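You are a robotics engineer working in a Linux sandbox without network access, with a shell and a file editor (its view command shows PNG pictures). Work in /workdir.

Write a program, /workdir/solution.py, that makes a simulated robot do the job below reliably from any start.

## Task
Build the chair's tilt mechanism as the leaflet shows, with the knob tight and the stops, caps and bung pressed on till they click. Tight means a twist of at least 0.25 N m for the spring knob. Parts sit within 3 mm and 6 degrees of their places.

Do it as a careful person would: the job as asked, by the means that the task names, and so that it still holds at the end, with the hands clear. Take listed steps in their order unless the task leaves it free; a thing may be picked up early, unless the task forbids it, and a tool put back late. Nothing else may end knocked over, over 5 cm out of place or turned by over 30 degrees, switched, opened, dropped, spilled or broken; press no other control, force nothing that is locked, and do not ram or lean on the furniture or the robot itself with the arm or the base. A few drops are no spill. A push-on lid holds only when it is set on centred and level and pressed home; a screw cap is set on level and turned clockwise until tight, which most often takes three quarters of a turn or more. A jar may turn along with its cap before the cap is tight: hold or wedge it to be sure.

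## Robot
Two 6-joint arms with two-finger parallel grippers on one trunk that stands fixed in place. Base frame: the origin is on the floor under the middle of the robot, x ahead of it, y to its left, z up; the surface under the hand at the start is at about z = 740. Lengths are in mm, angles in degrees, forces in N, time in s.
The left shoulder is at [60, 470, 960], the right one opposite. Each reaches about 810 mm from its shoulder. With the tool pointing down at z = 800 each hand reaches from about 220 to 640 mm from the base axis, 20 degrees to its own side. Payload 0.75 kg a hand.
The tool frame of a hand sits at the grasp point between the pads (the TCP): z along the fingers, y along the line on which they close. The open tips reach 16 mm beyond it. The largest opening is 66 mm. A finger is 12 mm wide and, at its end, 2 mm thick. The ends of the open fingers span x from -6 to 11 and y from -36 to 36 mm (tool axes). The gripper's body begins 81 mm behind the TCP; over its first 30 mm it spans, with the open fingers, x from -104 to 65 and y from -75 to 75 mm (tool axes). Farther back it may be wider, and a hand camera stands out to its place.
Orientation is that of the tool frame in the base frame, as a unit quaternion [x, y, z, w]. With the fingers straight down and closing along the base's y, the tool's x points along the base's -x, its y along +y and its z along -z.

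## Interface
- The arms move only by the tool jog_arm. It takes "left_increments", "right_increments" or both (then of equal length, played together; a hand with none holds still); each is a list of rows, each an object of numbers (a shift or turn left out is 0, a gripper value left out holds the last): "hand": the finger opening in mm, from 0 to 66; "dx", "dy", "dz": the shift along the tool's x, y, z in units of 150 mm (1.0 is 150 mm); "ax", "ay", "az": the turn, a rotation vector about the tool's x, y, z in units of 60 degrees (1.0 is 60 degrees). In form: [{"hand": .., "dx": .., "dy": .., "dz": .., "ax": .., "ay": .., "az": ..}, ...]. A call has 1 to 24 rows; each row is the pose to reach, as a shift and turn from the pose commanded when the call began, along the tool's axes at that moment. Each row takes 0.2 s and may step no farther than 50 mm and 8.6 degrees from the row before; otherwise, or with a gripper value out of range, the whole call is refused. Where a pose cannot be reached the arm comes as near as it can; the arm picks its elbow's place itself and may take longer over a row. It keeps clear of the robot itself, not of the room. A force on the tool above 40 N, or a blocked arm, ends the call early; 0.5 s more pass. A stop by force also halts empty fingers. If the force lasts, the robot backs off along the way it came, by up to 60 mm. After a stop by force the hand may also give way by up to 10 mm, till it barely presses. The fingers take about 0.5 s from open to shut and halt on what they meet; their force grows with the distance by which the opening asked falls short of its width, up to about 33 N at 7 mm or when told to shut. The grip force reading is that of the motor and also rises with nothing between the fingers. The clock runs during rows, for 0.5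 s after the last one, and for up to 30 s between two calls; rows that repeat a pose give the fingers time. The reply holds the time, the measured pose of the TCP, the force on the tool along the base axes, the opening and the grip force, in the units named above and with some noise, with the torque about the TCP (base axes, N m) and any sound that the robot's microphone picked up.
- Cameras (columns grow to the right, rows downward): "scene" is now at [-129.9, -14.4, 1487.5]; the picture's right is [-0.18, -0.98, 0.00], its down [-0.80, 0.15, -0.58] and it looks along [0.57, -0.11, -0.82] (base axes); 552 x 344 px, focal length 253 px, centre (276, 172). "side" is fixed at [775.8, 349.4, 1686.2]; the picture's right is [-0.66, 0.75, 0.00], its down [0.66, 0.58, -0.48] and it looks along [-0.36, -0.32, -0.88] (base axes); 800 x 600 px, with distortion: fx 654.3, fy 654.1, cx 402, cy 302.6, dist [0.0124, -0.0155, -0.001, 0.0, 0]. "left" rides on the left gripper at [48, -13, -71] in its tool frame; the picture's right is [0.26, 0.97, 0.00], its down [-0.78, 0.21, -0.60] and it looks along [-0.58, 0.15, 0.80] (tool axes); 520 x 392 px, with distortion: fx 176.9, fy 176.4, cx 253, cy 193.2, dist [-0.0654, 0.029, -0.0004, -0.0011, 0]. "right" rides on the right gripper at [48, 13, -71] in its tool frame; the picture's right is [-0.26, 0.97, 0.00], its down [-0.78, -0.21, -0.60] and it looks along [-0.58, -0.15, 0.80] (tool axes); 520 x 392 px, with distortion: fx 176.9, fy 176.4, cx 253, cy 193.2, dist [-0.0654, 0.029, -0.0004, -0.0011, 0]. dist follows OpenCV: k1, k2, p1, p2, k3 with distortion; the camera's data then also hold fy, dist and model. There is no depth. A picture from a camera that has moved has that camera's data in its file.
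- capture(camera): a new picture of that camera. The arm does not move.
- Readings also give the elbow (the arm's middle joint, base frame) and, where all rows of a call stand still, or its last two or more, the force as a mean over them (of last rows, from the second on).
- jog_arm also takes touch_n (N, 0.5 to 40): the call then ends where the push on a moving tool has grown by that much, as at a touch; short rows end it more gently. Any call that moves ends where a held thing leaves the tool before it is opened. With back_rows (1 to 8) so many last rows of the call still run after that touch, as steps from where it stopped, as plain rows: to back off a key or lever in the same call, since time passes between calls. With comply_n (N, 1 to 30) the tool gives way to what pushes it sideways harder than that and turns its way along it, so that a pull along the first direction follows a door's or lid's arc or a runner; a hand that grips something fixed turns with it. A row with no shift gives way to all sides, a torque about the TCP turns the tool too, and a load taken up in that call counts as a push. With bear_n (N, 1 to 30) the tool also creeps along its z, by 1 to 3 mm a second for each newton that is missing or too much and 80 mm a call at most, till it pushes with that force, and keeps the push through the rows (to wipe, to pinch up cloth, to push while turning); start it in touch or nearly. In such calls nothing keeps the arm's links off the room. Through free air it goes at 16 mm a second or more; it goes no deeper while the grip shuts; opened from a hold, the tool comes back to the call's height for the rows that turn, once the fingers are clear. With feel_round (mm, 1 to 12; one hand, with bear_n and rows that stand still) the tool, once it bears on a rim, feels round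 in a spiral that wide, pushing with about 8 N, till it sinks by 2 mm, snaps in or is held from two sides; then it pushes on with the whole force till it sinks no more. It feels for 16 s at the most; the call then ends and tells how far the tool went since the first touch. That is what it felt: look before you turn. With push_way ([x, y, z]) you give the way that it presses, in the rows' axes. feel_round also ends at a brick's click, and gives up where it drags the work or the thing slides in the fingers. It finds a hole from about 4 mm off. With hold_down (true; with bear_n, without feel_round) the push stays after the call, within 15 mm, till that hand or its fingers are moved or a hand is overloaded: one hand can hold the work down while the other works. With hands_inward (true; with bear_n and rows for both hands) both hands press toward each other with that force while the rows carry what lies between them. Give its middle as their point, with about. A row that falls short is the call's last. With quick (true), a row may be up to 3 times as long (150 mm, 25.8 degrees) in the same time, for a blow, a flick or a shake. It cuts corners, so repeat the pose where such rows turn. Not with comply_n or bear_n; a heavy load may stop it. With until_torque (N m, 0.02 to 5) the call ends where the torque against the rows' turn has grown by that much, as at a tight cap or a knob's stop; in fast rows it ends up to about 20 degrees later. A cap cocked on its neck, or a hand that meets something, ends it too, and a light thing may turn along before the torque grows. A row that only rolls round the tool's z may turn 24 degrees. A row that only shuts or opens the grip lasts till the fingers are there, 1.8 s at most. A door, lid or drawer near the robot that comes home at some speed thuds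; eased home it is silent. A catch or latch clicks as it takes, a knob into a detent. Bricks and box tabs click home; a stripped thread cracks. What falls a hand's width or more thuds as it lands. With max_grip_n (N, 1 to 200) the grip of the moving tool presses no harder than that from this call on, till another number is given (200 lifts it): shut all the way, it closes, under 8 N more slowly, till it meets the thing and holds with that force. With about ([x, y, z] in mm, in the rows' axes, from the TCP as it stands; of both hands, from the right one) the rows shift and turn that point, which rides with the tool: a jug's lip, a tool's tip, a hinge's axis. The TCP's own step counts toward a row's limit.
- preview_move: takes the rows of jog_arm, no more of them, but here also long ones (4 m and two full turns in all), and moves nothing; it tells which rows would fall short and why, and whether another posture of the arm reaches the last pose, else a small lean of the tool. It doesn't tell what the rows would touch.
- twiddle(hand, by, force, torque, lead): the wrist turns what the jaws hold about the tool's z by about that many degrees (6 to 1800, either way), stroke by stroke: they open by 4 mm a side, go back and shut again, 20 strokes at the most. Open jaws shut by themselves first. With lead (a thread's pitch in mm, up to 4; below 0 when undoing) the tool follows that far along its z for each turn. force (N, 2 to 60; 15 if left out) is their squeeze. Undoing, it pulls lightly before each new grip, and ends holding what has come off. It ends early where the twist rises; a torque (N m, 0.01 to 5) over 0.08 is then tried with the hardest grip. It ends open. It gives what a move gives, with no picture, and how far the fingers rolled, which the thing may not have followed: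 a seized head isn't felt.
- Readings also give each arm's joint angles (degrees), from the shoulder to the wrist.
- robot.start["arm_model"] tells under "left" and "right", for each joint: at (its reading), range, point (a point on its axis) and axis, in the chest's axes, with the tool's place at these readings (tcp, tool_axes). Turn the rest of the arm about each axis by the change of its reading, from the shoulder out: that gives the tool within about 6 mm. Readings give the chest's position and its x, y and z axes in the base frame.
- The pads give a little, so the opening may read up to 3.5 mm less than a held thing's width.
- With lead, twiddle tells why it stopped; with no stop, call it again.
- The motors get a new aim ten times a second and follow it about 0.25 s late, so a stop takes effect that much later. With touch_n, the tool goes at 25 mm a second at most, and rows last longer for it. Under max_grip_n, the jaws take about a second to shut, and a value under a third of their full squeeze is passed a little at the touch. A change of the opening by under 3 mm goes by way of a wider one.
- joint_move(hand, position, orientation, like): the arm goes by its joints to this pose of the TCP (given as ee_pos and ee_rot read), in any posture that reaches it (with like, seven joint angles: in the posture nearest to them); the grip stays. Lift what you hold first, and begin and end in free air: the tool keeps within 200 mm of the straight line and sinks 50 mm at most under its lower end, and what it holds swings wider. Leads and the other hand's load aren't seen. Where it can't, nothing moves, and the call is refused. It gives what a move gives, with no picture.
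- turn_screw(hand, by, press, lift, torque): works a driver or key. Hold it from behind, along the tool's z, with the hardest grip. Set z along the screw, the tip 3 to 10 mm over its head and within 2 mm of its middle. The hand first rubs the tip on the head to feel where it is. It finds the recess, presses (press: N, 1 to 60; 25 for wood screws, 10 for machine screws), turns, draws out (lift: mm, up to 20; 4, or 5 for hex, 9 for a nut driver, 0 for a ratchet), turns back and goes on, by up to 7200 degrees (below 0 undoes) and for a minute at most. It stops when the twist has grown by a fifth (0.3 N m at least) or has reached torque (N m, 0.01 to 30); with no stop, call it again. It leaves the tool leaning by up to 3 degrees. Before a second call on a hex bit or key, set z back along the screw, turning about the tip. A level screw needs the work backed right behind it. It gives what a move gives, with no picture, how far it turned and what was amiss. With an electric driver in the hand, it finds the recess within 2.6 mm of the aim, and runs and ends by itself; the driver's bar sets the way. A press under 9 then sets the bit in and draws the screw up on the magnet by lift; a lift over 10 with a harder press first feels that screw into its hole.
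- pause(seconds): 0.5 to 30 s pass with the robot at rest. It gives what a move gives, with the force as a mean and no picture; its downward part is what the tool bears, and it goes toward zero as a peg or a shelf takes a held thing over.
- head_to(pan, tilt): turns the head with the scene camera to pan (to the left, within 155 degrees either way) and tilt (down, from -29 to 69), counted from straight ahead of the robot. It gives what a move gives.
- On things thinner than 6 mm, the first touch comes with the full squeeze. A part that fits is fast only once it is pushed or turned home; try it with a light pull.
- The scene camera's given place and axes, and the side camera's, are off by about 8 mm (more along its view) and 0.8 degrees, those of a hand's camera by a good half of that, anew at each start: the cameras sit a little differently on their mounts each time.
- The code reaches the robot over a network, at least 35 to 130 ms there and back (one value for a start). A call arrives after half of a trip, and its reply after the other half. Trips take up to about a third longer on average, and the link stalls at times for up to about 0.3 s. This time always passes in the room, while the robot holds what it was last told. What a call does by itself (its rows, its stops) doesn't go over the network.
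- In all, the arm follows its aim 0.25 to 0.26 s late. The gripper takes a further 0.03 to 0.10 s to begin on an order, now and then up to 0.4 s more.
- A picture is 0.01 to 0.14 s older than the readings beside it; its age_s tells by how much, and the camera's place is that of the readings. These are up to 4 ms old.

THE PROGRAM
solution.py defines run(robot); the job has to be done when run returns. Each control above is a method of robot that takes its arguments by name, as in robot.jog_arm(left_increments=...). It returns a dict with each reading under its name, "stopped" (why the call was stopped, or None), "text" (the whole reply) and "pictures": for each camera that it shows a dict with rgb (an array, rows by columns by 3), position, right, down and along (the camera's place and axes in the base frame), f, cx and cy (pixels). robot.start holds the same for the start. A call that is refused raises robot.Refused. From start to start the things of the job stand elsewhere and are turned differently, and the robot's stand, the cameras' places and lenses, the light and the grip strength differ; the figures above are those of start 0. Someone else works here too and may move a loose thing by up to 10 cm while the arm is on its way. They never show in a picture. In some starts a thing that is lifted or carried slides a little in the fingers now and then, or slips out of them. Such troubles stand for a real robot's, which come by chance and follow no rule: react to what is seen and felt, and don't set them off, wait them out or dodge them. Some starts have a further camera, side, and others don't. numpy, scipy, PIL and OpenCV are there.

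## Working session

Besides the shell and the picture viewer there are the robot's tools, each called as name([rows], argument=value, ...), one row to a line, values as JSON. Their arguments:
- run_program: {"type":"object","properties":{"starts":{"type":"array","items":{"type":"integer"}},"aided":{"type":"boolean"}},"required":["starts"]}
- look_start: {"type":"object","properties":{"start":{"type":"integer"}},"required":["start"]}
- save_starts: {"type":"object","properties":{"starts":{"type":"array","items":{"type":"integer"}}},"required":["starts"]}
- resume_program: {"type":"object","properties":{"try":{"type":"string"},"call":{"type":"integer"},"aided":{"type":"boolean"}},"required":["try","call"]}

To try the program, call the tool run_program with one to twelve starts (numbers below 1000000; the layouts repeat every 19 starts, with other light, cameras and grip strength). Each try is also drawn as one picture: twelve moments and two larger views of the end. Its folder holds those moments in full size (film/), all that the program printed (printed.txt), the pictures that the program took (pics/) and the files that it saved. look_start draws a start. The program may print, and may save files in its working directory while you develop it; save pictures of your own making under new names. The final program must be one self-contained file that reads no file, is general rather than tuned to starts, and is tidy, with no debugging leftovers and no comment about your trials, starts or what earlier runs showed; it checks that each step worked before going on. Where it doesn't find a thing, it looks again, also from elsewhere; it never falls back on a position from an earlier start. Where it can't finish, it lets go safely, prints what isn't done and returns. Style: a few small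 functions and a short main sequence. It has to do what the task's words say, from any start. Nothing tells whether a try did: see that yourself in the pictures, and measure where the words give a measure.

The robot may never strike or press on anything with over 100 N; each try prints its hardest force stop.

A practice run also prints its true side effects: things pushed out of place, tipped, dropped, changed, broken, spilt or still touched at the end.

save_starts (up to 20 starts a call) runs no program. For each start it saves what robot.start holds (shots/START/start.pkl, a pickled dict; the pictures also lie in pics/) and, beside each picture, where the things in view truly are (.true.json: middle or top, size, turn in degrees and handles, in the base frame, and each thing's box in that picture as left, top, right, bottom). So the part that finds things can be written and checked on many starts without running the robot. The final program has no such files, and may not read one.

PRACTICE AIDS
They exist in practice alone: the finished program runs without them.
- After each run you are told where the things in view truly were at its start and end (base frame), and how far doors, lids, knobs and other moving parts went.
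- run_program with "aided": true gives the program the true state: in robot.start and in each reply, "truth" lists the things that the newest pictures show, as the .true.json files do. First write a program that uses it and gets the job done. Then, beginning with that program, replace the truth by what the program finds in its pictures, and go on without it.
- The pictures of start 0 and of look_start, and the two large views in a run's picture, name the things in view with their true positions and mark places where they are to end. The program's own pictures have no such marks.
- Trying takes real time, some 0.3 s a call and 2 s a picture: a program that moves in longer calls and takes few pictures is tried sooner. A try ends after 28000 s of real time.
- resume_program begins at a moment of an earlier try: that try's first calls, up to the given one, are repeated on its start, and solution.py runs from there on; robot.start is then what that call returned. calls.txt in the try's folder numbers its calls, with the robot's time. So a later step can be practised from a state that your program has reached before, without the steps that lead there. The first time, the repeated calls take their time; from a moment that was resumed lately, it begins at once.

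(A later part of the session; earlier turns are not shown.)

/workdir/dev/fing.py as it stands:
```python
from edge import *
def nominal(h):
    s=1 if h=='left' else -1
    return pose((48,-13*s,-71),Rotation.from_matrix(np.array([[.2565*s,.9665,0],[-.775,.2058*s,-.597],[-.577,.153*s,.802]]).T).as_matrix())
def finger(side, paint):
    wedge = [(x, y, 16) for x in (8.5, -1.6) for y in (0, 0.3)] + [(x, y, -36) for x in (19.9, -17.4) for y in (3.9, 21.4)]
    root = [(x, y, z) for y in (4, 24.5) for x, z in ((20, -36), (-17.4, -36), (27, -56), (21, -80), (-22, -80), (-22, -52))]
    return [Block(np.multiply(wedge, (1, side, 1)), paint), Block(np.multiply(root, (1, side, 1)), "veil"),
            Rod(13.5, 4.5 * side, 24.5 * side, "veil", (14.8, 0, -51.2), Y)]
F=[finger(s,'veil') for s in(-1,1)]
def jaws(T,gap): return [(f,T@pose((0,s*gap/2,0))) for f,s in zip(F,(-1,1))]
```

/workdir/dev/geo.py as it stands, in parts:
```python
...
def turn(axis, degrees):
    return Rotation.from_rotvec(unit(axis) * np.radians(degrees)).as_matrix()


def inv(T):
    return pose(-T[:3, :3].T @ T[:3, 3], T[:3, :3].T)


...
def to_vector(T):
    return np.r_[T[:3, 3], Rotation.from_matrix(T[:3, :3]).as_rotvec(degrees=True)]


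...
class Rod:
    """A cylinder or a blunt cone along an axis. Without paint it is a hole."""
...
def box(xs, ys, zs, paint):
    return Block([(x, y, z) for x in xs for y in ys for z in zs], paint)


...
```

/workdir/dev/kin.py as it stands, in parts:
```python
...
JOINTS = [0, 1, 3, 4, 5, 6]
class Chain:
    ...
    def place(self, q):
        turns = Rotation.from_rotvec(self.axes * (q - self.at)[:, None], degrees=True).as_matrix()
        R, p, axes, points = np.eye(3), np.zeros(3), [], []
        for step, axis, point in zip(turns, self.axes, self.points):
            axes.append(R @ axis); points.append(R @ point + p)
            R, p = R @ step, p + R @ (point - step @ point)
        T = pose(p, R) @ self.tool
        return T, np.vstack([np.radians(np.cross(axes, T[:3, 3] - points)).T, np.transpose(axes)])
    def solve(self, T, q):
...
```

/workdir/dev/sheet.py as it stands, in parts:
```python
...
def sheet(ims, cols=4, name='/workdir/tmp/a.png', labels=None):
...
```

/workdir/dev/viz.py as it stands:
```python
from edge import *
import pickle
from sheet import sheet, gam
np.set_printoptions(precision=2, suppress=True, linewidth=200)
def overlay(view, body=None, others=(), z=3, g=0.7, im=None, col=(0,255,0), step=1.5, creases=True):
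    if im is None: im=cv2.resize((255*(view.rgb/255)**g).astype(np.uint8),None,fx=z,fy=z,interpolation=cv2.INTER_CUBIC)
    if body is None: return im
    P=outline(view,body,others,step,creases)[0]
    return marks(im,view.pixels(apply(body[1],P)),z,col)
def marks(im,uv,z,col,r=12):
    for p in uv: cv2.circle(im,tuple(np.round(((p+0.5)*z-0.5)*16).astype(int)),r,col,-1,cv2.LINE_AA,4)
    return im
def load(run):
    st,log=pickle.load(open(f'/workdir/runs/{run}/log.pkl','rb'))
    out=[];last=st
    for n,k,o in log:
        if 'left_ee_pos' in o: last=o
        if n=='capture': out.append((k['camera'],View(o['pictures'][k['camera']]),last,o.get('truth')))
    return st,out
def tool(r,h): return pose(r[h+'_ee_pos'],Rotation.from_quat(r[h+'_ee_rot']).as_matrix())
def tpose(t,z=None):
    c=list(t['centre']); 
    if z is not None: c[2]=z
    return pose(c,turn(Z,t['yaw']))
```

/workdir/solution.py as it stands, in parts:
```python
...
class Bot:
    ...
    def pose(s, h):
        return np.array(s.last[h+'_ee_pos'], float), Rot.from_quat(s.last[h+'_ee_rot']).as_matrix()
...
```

View /workdir/tmp/a.png

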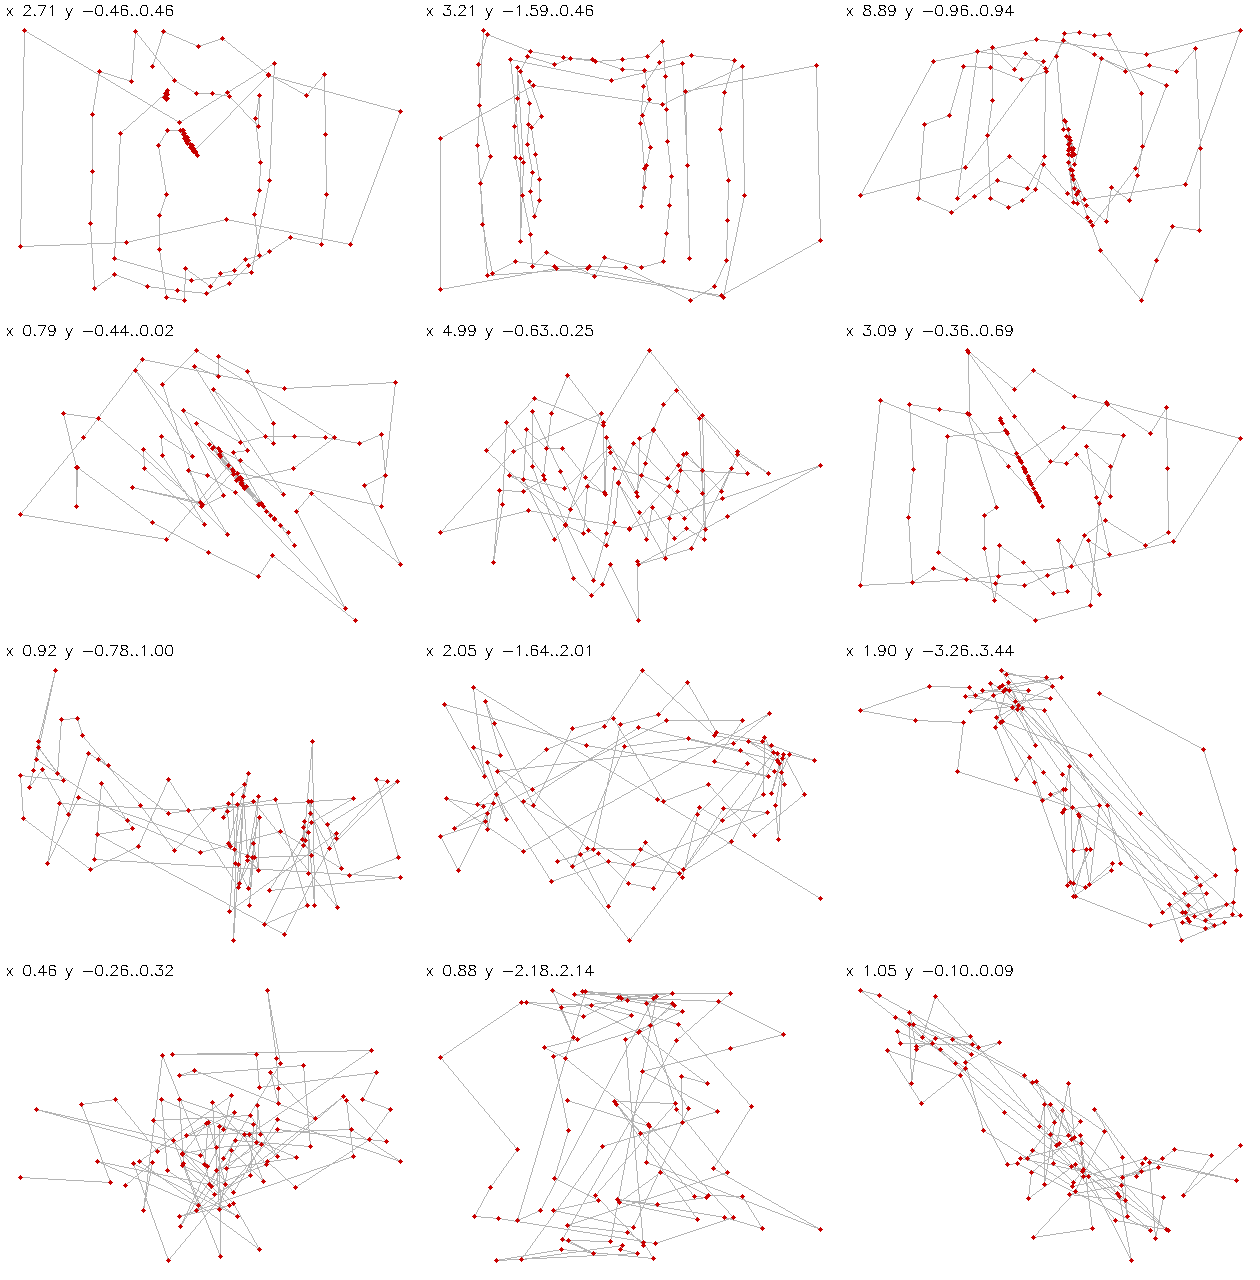

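```bash
cd /workdir; for d in runs/004_*; do stat -c '%y %n' $d/solution.py $d/log.pkl $d/film.png $d/pics/000_left.png; done; stat -c '%y %n' solution.py
cd dev; cat > t11.py <<'E'
from bundle import *
from kin import *
g,obs=pickle.load(open('obs3.pkl','rb'))
M=pickle.load(open('mounts.pkl','rb'));st,V=load('003_start15');W=pose((410,-15,740.6),turn(Z,-90))
CAL={}
for h in('right','left'):
    ch=Chain(st,h);D=[]
    for o in obs:
        hh,v,r,_=V[o[4]]
        if hh==h: D.append((ch.solve(tool(r,h),np.array(r[h+'_joint angles'])[JOINTS])[0],W@inv(o[1])@inv(M['15',h])))
    def res(x):
        out=np.array([to_vector(inv(T)@pose(x[6:9])@ch.place(q+x[:6])[0]) for q,T in D])
        return np.r_[(out*[1,1,1,3,3,3]).ravel(),x/([3]*6+[5]*3)*.5]
    CAL[h]=(ch,least_squares(res,np.zeros(9),loss='soft_l1').x);print(CAL[h][1])
CAM={}
for i in range(27,66):
    h,v,r,_=V[i];ch,x=CAL[h];q=ch.solve(v.place@inv(nominal(h)),np.array(r[h+'_joint angles'])[JOINTS])[0]
    CAM[i]=pose(x[6:9])@ch.place(q+x[:6])[0]@M['15',h]
pickle.dump(CAM,open('cam15.pkl','wb'))
E
python3 t11.py
cat > t12.py <<'E'
from bundle import *
M=pickle.load(open('mounts.pkl','rb'));st,V=load('003_start15');CAM=pickle.load(open('cam15.pkl','rb'))
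def rocker(w,y0,y1,y2,zb,zt,ft,fb,br,bw,sy,sr,si,sh,hy,hr,ly,lz,lw,pr):
    # origin on the pivot axis; y toward the stud end
    return [box((-w,w),(y0,y1),(zb,zt),'steel'),box((-w,w),(10,y2),(fb,ft),'steel'),Rod(br,-bw,bw,'steel',axis=X),Rod(sr,zt,sh,'steel',(0,sy,0)),
            Rod(si,zt,sh,None,(0,sy,0)),Rod(hr,fb,ft,None,(0,hy,0)),box((-w,w),(ly-lw,ly+lw),(lz-lw,lz+lw),None),Rod(pr,-bw,bw,None,axis=X)]
gr=dict(w=28,y0=-76,y1=-13,y2=110,zb=-14,zt=14,ft=-4,fb=-14,br=13,bw=30,sy=-48,sr=18,si=14,sh=36,hy=56,hr=6,ly=-50,lz=0,lw=4.5,pr=5.3)
if __name__=='__main__':
    W=pose((549,329-17,774),turn(Z,-1));S=rocker(**gr)
    sheet([overlay(V[i][1],(S,inv(CAM[i])@W),jaws(inv(M['15','left']),66),3)[:700,250:1270] for i in(27,28,29,31)],2)
E
python3 t12.py
```

```text
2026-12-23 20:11:03.073413190 +0000 runs/004_start15/solution.py
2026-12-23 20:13:19.492786542 +0000 runs/004_start15/log.pkl
1970-01-01 00:00:00.000000000 +0000 runs/004_start15/film.png
1970-01-01 00:00:00.000000000 +0000 runs/004_start15/pics/000_left.png
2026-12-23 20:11:03.567878821 +0000 runs/004_start2/solution.py
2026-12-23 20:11:33.420782665 +0000 runs/004_start2/log.pkl
1970-01-01 00:00:00.000000000 +0000 runs/004_start2/film.png
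1970-01-01 00:00:00.000000000 +0000 runs/004_start2/pics/000_left.png
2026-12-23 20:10:58.448540776 +0000 runs/004_start5/solution.py
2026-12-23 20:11:30.253042150 +0000 runs/004_start5/log.pkl
1970-01-01 00:00:00.000000000 +0000 runs/004_start5/film.png
1970-01-01 00:00:00.000000000 +0000 runs/004_start5/pics/000_left.png
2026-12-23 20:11:02.463844017 +0000 runs/004_start7/solution.py
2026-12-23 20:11:32.225291293 +0000 runs/004_start7/log.pkl
1970-01-01 00:00:00.000000000 +0000 runs/004_start7/film.png
1970-01-01 00:00:00.000000000 +0000 runs/004_start7/pics/000_left.png
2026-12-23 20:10:23.224780100 +0000 solution.py
[-0.56 -0.73  0.23  1.56  1.86 -0.32  6.66  0.98 -3.59]
[  0.59   0.12  -1.05  -3.71  -1.15   0.63 -15.27  -5.86  -5.21]
```

View /workdir/tmp/a.png

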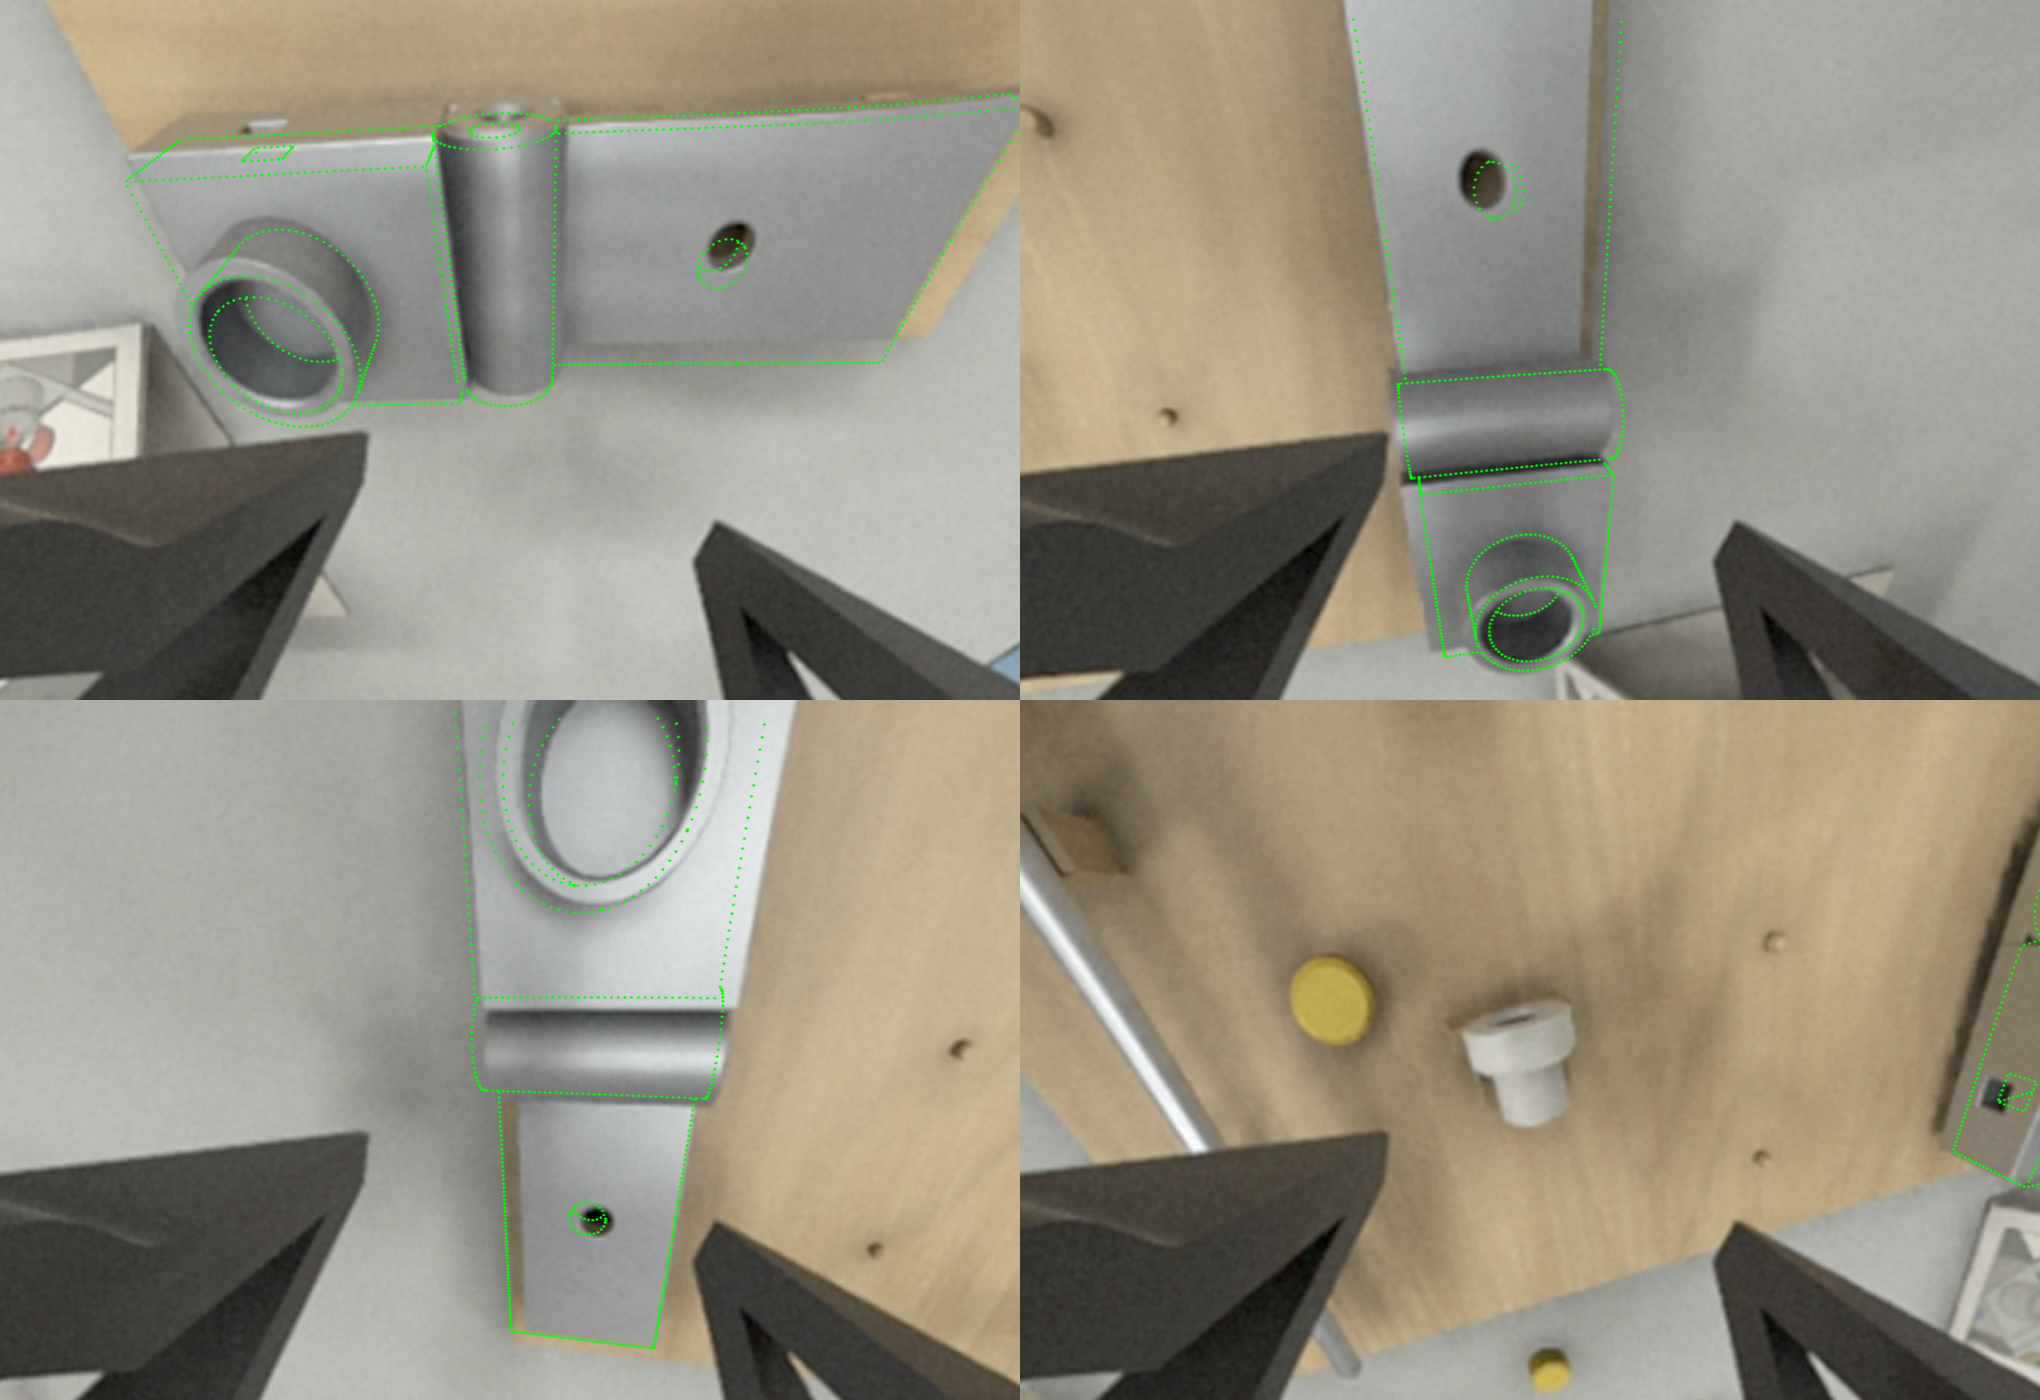

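```bash
cd /workdir; ls; ls dev; wc -l dev/*.py; cat dev/base0.py dev/geo.py
```

```text
dev
pics
runs
shots
solution.py
start0
tmp
base0.py
bundle.py
cam15.pkl
edge.py
fing.pkl
fing.py
geo.py
kin.py
mounts.pkl
obs.pkl
obs2.pkl
obs3.pkl
sheet.py
t1.py
t10.py
t11.py
t12.py
t2.py
t3.py
t4.py
t5.py
t6.py
t7.py
t8.py
t9.py
viz.py
   58 dev/base0.py
   48 dev/bundle.py
  122 dev/edge.py
   11 dev/fing.py
  173 dev/geo.py
   28 dev/kin.py
   14 dev/sheet.py
   14 dev/t1.py
   45 dev/t10.py
   19 dev/t11.py
   10 dev/t12.py
   11 dev/t2.py
   17 dev/t3.py
   61 dev/t4.py
   17 dev/t5.py
   30 dev/t6.py
   20 dev/t7.py
   17 dev/t8.py
   17 dev/t9.py
   24 dev/viz.py
  756 total
import numpy as np, pickle
from scipy.spatial.transform import Rotation as Rot

class Bot:
    def __init__(s, robot):
        s.r = robot; s.last = robot.start; s.log = []
    def pose(s, h):
        return np.array(s.last[h+'_ee_pos'], float), Rot.from_quat(s.last[h+'_ee_rot']).as_matrix()
    def call(s, name, **k):
        out = getattr(s.r, name)(**k)
        if 'left_ee_pos' in out: s.last = out
        s.log.append((name, k, out))
        return out
    def rel(s, h, d, rv, grip=None, step=40, astep=7.5, hold=0, **k):
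        d = np.array(d, float); rv = np.array(rv, float)
        n = max(1, int(np.ceil(max(np.linalg.norm(d)/step, np.degrees(np.linalg.norm(rv))/astep))))
        assert n + hold <= 24, n
        rows = []
        for i in list(range(1, n+1)) + [n]*hold:
            a = d*i/n/150; b = np.degrees(rv)*i/n/60
            row = dict(dx=a[0], dy=a[1], dz=a[2], ax=b[0], ay=b[1], az=b[2])
            row = {x: float(y) for x, y in row.items()}
            if grip is not None: row['hand'] = float(grip)
            rows.append(row)
        return s.call('jog_arm', **{h+'_increments': rows}, **k)
    def go(s, h, p, R, grip=None, **k):
        p0, R0 = s.pose(h)
        return s.rel(h, R0.T@(np.array(p)-p0), Rot.from_matrix(R0.T@R).as_rotvec(), grip, **k)
    def cap(s, c):
        out = s.call('capture', camera=c)
        return out['pictures'][c]
    def save(s, name='log.pkl'):
        pickle.dump((s.r.start, s.log), open(name, 'wb'))

DOWN = np.diag([-1., 1, -1])
def down(yaw=0, pitch=0, roll=0):
    return Rot.from_euler('z', yaw, degrees=True).as_matrix() @ Rot.from_euler('y', -pitch, degrees=True).as_matrix() @ Rot.from_euler('x', roll, degrees=True).as_matrix() @ DOWN

SH = {'left': np.array([60., 470, 960]), 'right': np.array([60., -470, 960])}
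def outward(h, p, lean, roll=0):
    """tool leaning outward by lean, rolled about its own z"""
    d = np.array(p) - SH[h]; az = np.degrees(np.arctan2(d[1], d[0]))
    return down(az, lean) @ Rot.from_euler('z', roll, degrees=True).as_matrix()
def reach(h, p, R):
    return np.linalg.norm(np.array(p) - 200*R[:, 2] - SH[h])
def goto(b, h, p, R, grip=None, **k):
    for _ in range(3):
        p0, R0 = b.pose(h)
        rv = Rot.from_matrix(R0.T@R).as_rotvec()
        if np.degrees(np.linalg.norm(rv)) < 170: break
        b.rel(h, [0, 0, 0], rv/2)
    o = b.go(h, p, R, grip, **k)
    if 'out of reach' in o['text'] or o['stopped']: print('!!', p, o['stopped'], [l for l in o['text'].split('\n') if 'reach' in l])
    return o
def thing(b, name, near=None):
    L = [t for t in b.r.start['truth'] if t['name'] == name]
    if near is not None: L.sort(key=lambda t: np.linalg.norm(np.array(t['centre'][:2])-near[:2]))
    return L[0]
import cv2
import numpy as np
from scipy.spatial import ConvexHull
from scipy.spatial.transform import Rotation

X, Y, Z = np.eye(3)


def unit(v):
    v = np.asarray(v, float)
    return v / np.maximum(np.linalg.norm(v, axis=-1, keepdims=True), 1e-12)


def pose(p=(0, 0, 0), R=None):
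    T = np.eye(4)
    T[:3, 3] = p
    if R is not None:
        T[:3, :3] = R
    return T


def turn(axis, degrees):
    return Rotation.from_rotvec(unit(axis) * np.radians(degrees)).as_matrix()


def inv(T):
    return pose(-T[:3, :3].T @ T[:3, 3], T[:3, :3].T)


def apply(T, points):
    return np.asarray(points, float) @ T[:3, :3].T + T[:3, 3]


def to_pose(v):
    """Pose from a shift in mm and a rotation vector in degrees."""
    return pose(v[:3], Rotation.from_rotvec(v[3:6], degrees=True).as_matrix())


def to_vector(T):
    return np.r_[T[:3, 3], Rotation.from_matrix(T[:3, :3]).as_rotvec(degrees=True)]


def frame(z, x=None):
    """Axes with the given z, and x as near as possible to the given one."""
    z = unit(z)
    if x is None:
        x = X if abs(z[0]) < 0.8 else Y
    y = unit(np.cross(z, x))
    return np.column_stack([np.cross(y, z), y, z])


def dots(a, b, step):
    """Points and tangents along a straight edge."""
    n = max(2, int(round(np.linalg.norm(b - a) / step)))
    return np.c_[a + np.outer((np.arange(n) + 0.5) / n, b - a), np.tile(unit(b - a), (n, 1))]


class Block:
    """A convex body with flat faces. Without paint it is a hole."""

    def __init__(self, corners, paint):
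        self.place, self.paint, self.corners = np.eye(4), paint, np.array(corners, float)
        self.planes = np.unique(ConvexHull(self.corners).equations.round(7) + 0.0, axis=0)
        on = np.abs(self.corners @ self.planes[:, :3].T + self.planes[:, 3]) < 1e-4
        self.sides = [(self.corners[i], self.corners[j])
                      for i in range(len(on)) for j in range(i) if (on[i] & on[j]).sum() > 1]

    def span(self, eye, rays):
        """Where each ray enters and leaves, and the numbers of the faces there."""
        slope = rays @ self.planes[:, :3].T
        t = -(self.planes[:, :3] @ eye + self.planes[:, 3]) / np.where(slope == 0, 1e-9, slope)
        near, far = np.where(slope < 0, t, -np.inf), np.where(slope >= 0, t, np.inf)
        return near.max(1), far.min(1), near.argmax(1), far.argmin(1)

    def edges(self, eye, step):
        return np.vstack([dots(a, b, step) for a, b in self.sides])


class Rod:
    """A cylinder or a blunt cone along an axis. Without paint it is a hole."""

    def __init__(self, radius, start, end, paint, at=(0, 0, 0), axis=Z):
        self.place = pose(np.add(at, axis * start), frame(axis * np.sign(end - start)))
        self.paint, self.radii, self.length = paint, np.broadcast_to(radius, 2), abs(end - start)
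        self.taper = (self.radii[1] - self.radii[0]) / self.length
        self.corners = np.array([(r * np.cos(a), r * np.sin(a), z) for r, z in zip(self.radii, (0, self.length))
                                 for a in np.arange(8) * np.pi / 4])

    def span(self, eye, rays):
        dz = np.where(rays[:, 2] == 0, 1e-9, rays[:, 2])
        flat = np.sort(np.c_[-eye[2] / dz, (self.length - eye[2]) / dz], axis=1)
        r, dr = self.radii[0] + self.taper * eye[2], self.taper * dz
        A, B = (rays[:, :2] ** 2).sum(1) - dr * dr + 1e-12, rays[:, :2] @ eye[:2] - r * dr
        root = np.sqrt(np.maximum(B * B - A * (eye[:2] @ eye[:2] - r * r), 0))
        a, b = (-B - root) / A, (-B + root) / A
        a, b = np.where((A < 0) & (dr < 0), -np.inf, a), np.where((A < 0) & (dr > 0), np.inf, b)
        return np.maximum(a, flat[:, 0]), np.minimum(b, flat[:, 1]), 1 * (a > flat[:, 0]), 1 * (b < flat[:, 1])

    def edges(self, eye, step):
        out = []
        for r, z in zip(self.radii, (0, self.length)):
            a = np.linspace(0, 2 * np.pi, max(12, int(round(6.3 * r / step))), endpoint=False)
            out.append(np.c_[r * np.cos(a), r * np.sin(a), 0 * a + z, -np.sin(a), np.cos(a), 0 * a])
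        wide = np.arccos(np.clip((self.radii[0] + self.taper * eye[2]) / max(np.hypot(*eye[:2]), 1e-6), -1, 1))
        for a in np.arctan2(eye[1], eye[0]) + np.array([-wide, wide]):
            side = np.array([np.cos(a), np.sin(a), 0])
            out.append(dots(side * self.radii[0], side * self.radii[1] + Z * self.length, step))
        return np.vstack(out)


def box(xs, ys, zs, paint):
    return Block([(x, y, z) for x in xs for y in ys for z in zs], paint)


def cast(bodies, rays):
    """Distance, paint and face that each ray from the origin meets first.

    A body is a list of solids with its pose; its holes go through that body alone.
    """
    depth, paint, face = np.full(len(rays), np.inf), np.full(len(rays), "", "U8"), np.full(len(rays), -1)
    count = 0
    for solids, T in bodies:
        spans = []
        for s in solids:
            back = inv(T @ s.place)
            spans.append(s.span(back[:3, 3], rays @ back[:3, :3].T))
        holes = [span for s, span in zip(solids, spans) if s.paint is None]
        for s, (near, far, side, _) in zip(solids, spans):
            count += 1000
            if s.paint is None:
                continue
            for k, (a, b, _, wall) in enumerate(holes):
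                inside = (a <= near + 1e-6) & (near < b)
                near, side = np.where(inside, b, near), np.where(inside, 20 * (k + 1) + wall, side)
            hit = (near < far - 1e-5) & (far > 0) & (near < depth)
            depth[hit], paint[hit], face[hit] = near[hit], s.paint, count + side[hit]
    return depth, paint, face


class View:
    """One picture with its lens; points are in the camera's frame."""

    def __init__(self, picture):
        self.f = np.array([picture["f"], picture.get("fy", picture["f"])])
        self.centre = np.array([picture["cx"], picture["cy"]])
        self.dist = np.array(picture.get("dist", np.zeros(5)), float)
        axes = np.column_stack([picture[k] for k in ("right", "down", "along")])
        self.place = pose(picture["position"], Rotation.from_matrix(axes).as_matrix())
        self.rgb, self.maps = picture["rgb"].astype(np.float32), {}

    def _bend(self, q):
        k1, k2, p1, p2, k3 = self.dist
        x, y = q[..., 0], q[..., 1]
        r = np.minimum(x * x + y * y, 6.0)
        g = 1 + r * (k1 + r * (k2 + r * k3))
        return np.stack([x * g + 2 * p1 * x * y + p2 * (r + 2 * x * x),
                         y * g + 2 * p2 * x * y + p1 * (r + 2 * y * y)], -1)

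    def pixels(self, points):
        return self._bend(points[..., :2] / np.maximum(points[..., 2:], 1e-3)) * self.f + self.centre

    def rays(self, pixels):
        goal = (np.asarray(pixels, float) - self.centre) / self.f
        q = goal.copy()
        for _ in range(12):
            q += 0.85 * (goal - self._bend(q))
        return unit(np.concatenate([q, np.ones(q.shape[:-1] + (1,))], -1))

    def inside(self, pixels, margin=3):
        h, w = self.rgb.shape[:2]
        return np.all((pixels > margin) & (pixels < (w - 1 - margin, h - 1 - margin)), axis=-1)
```

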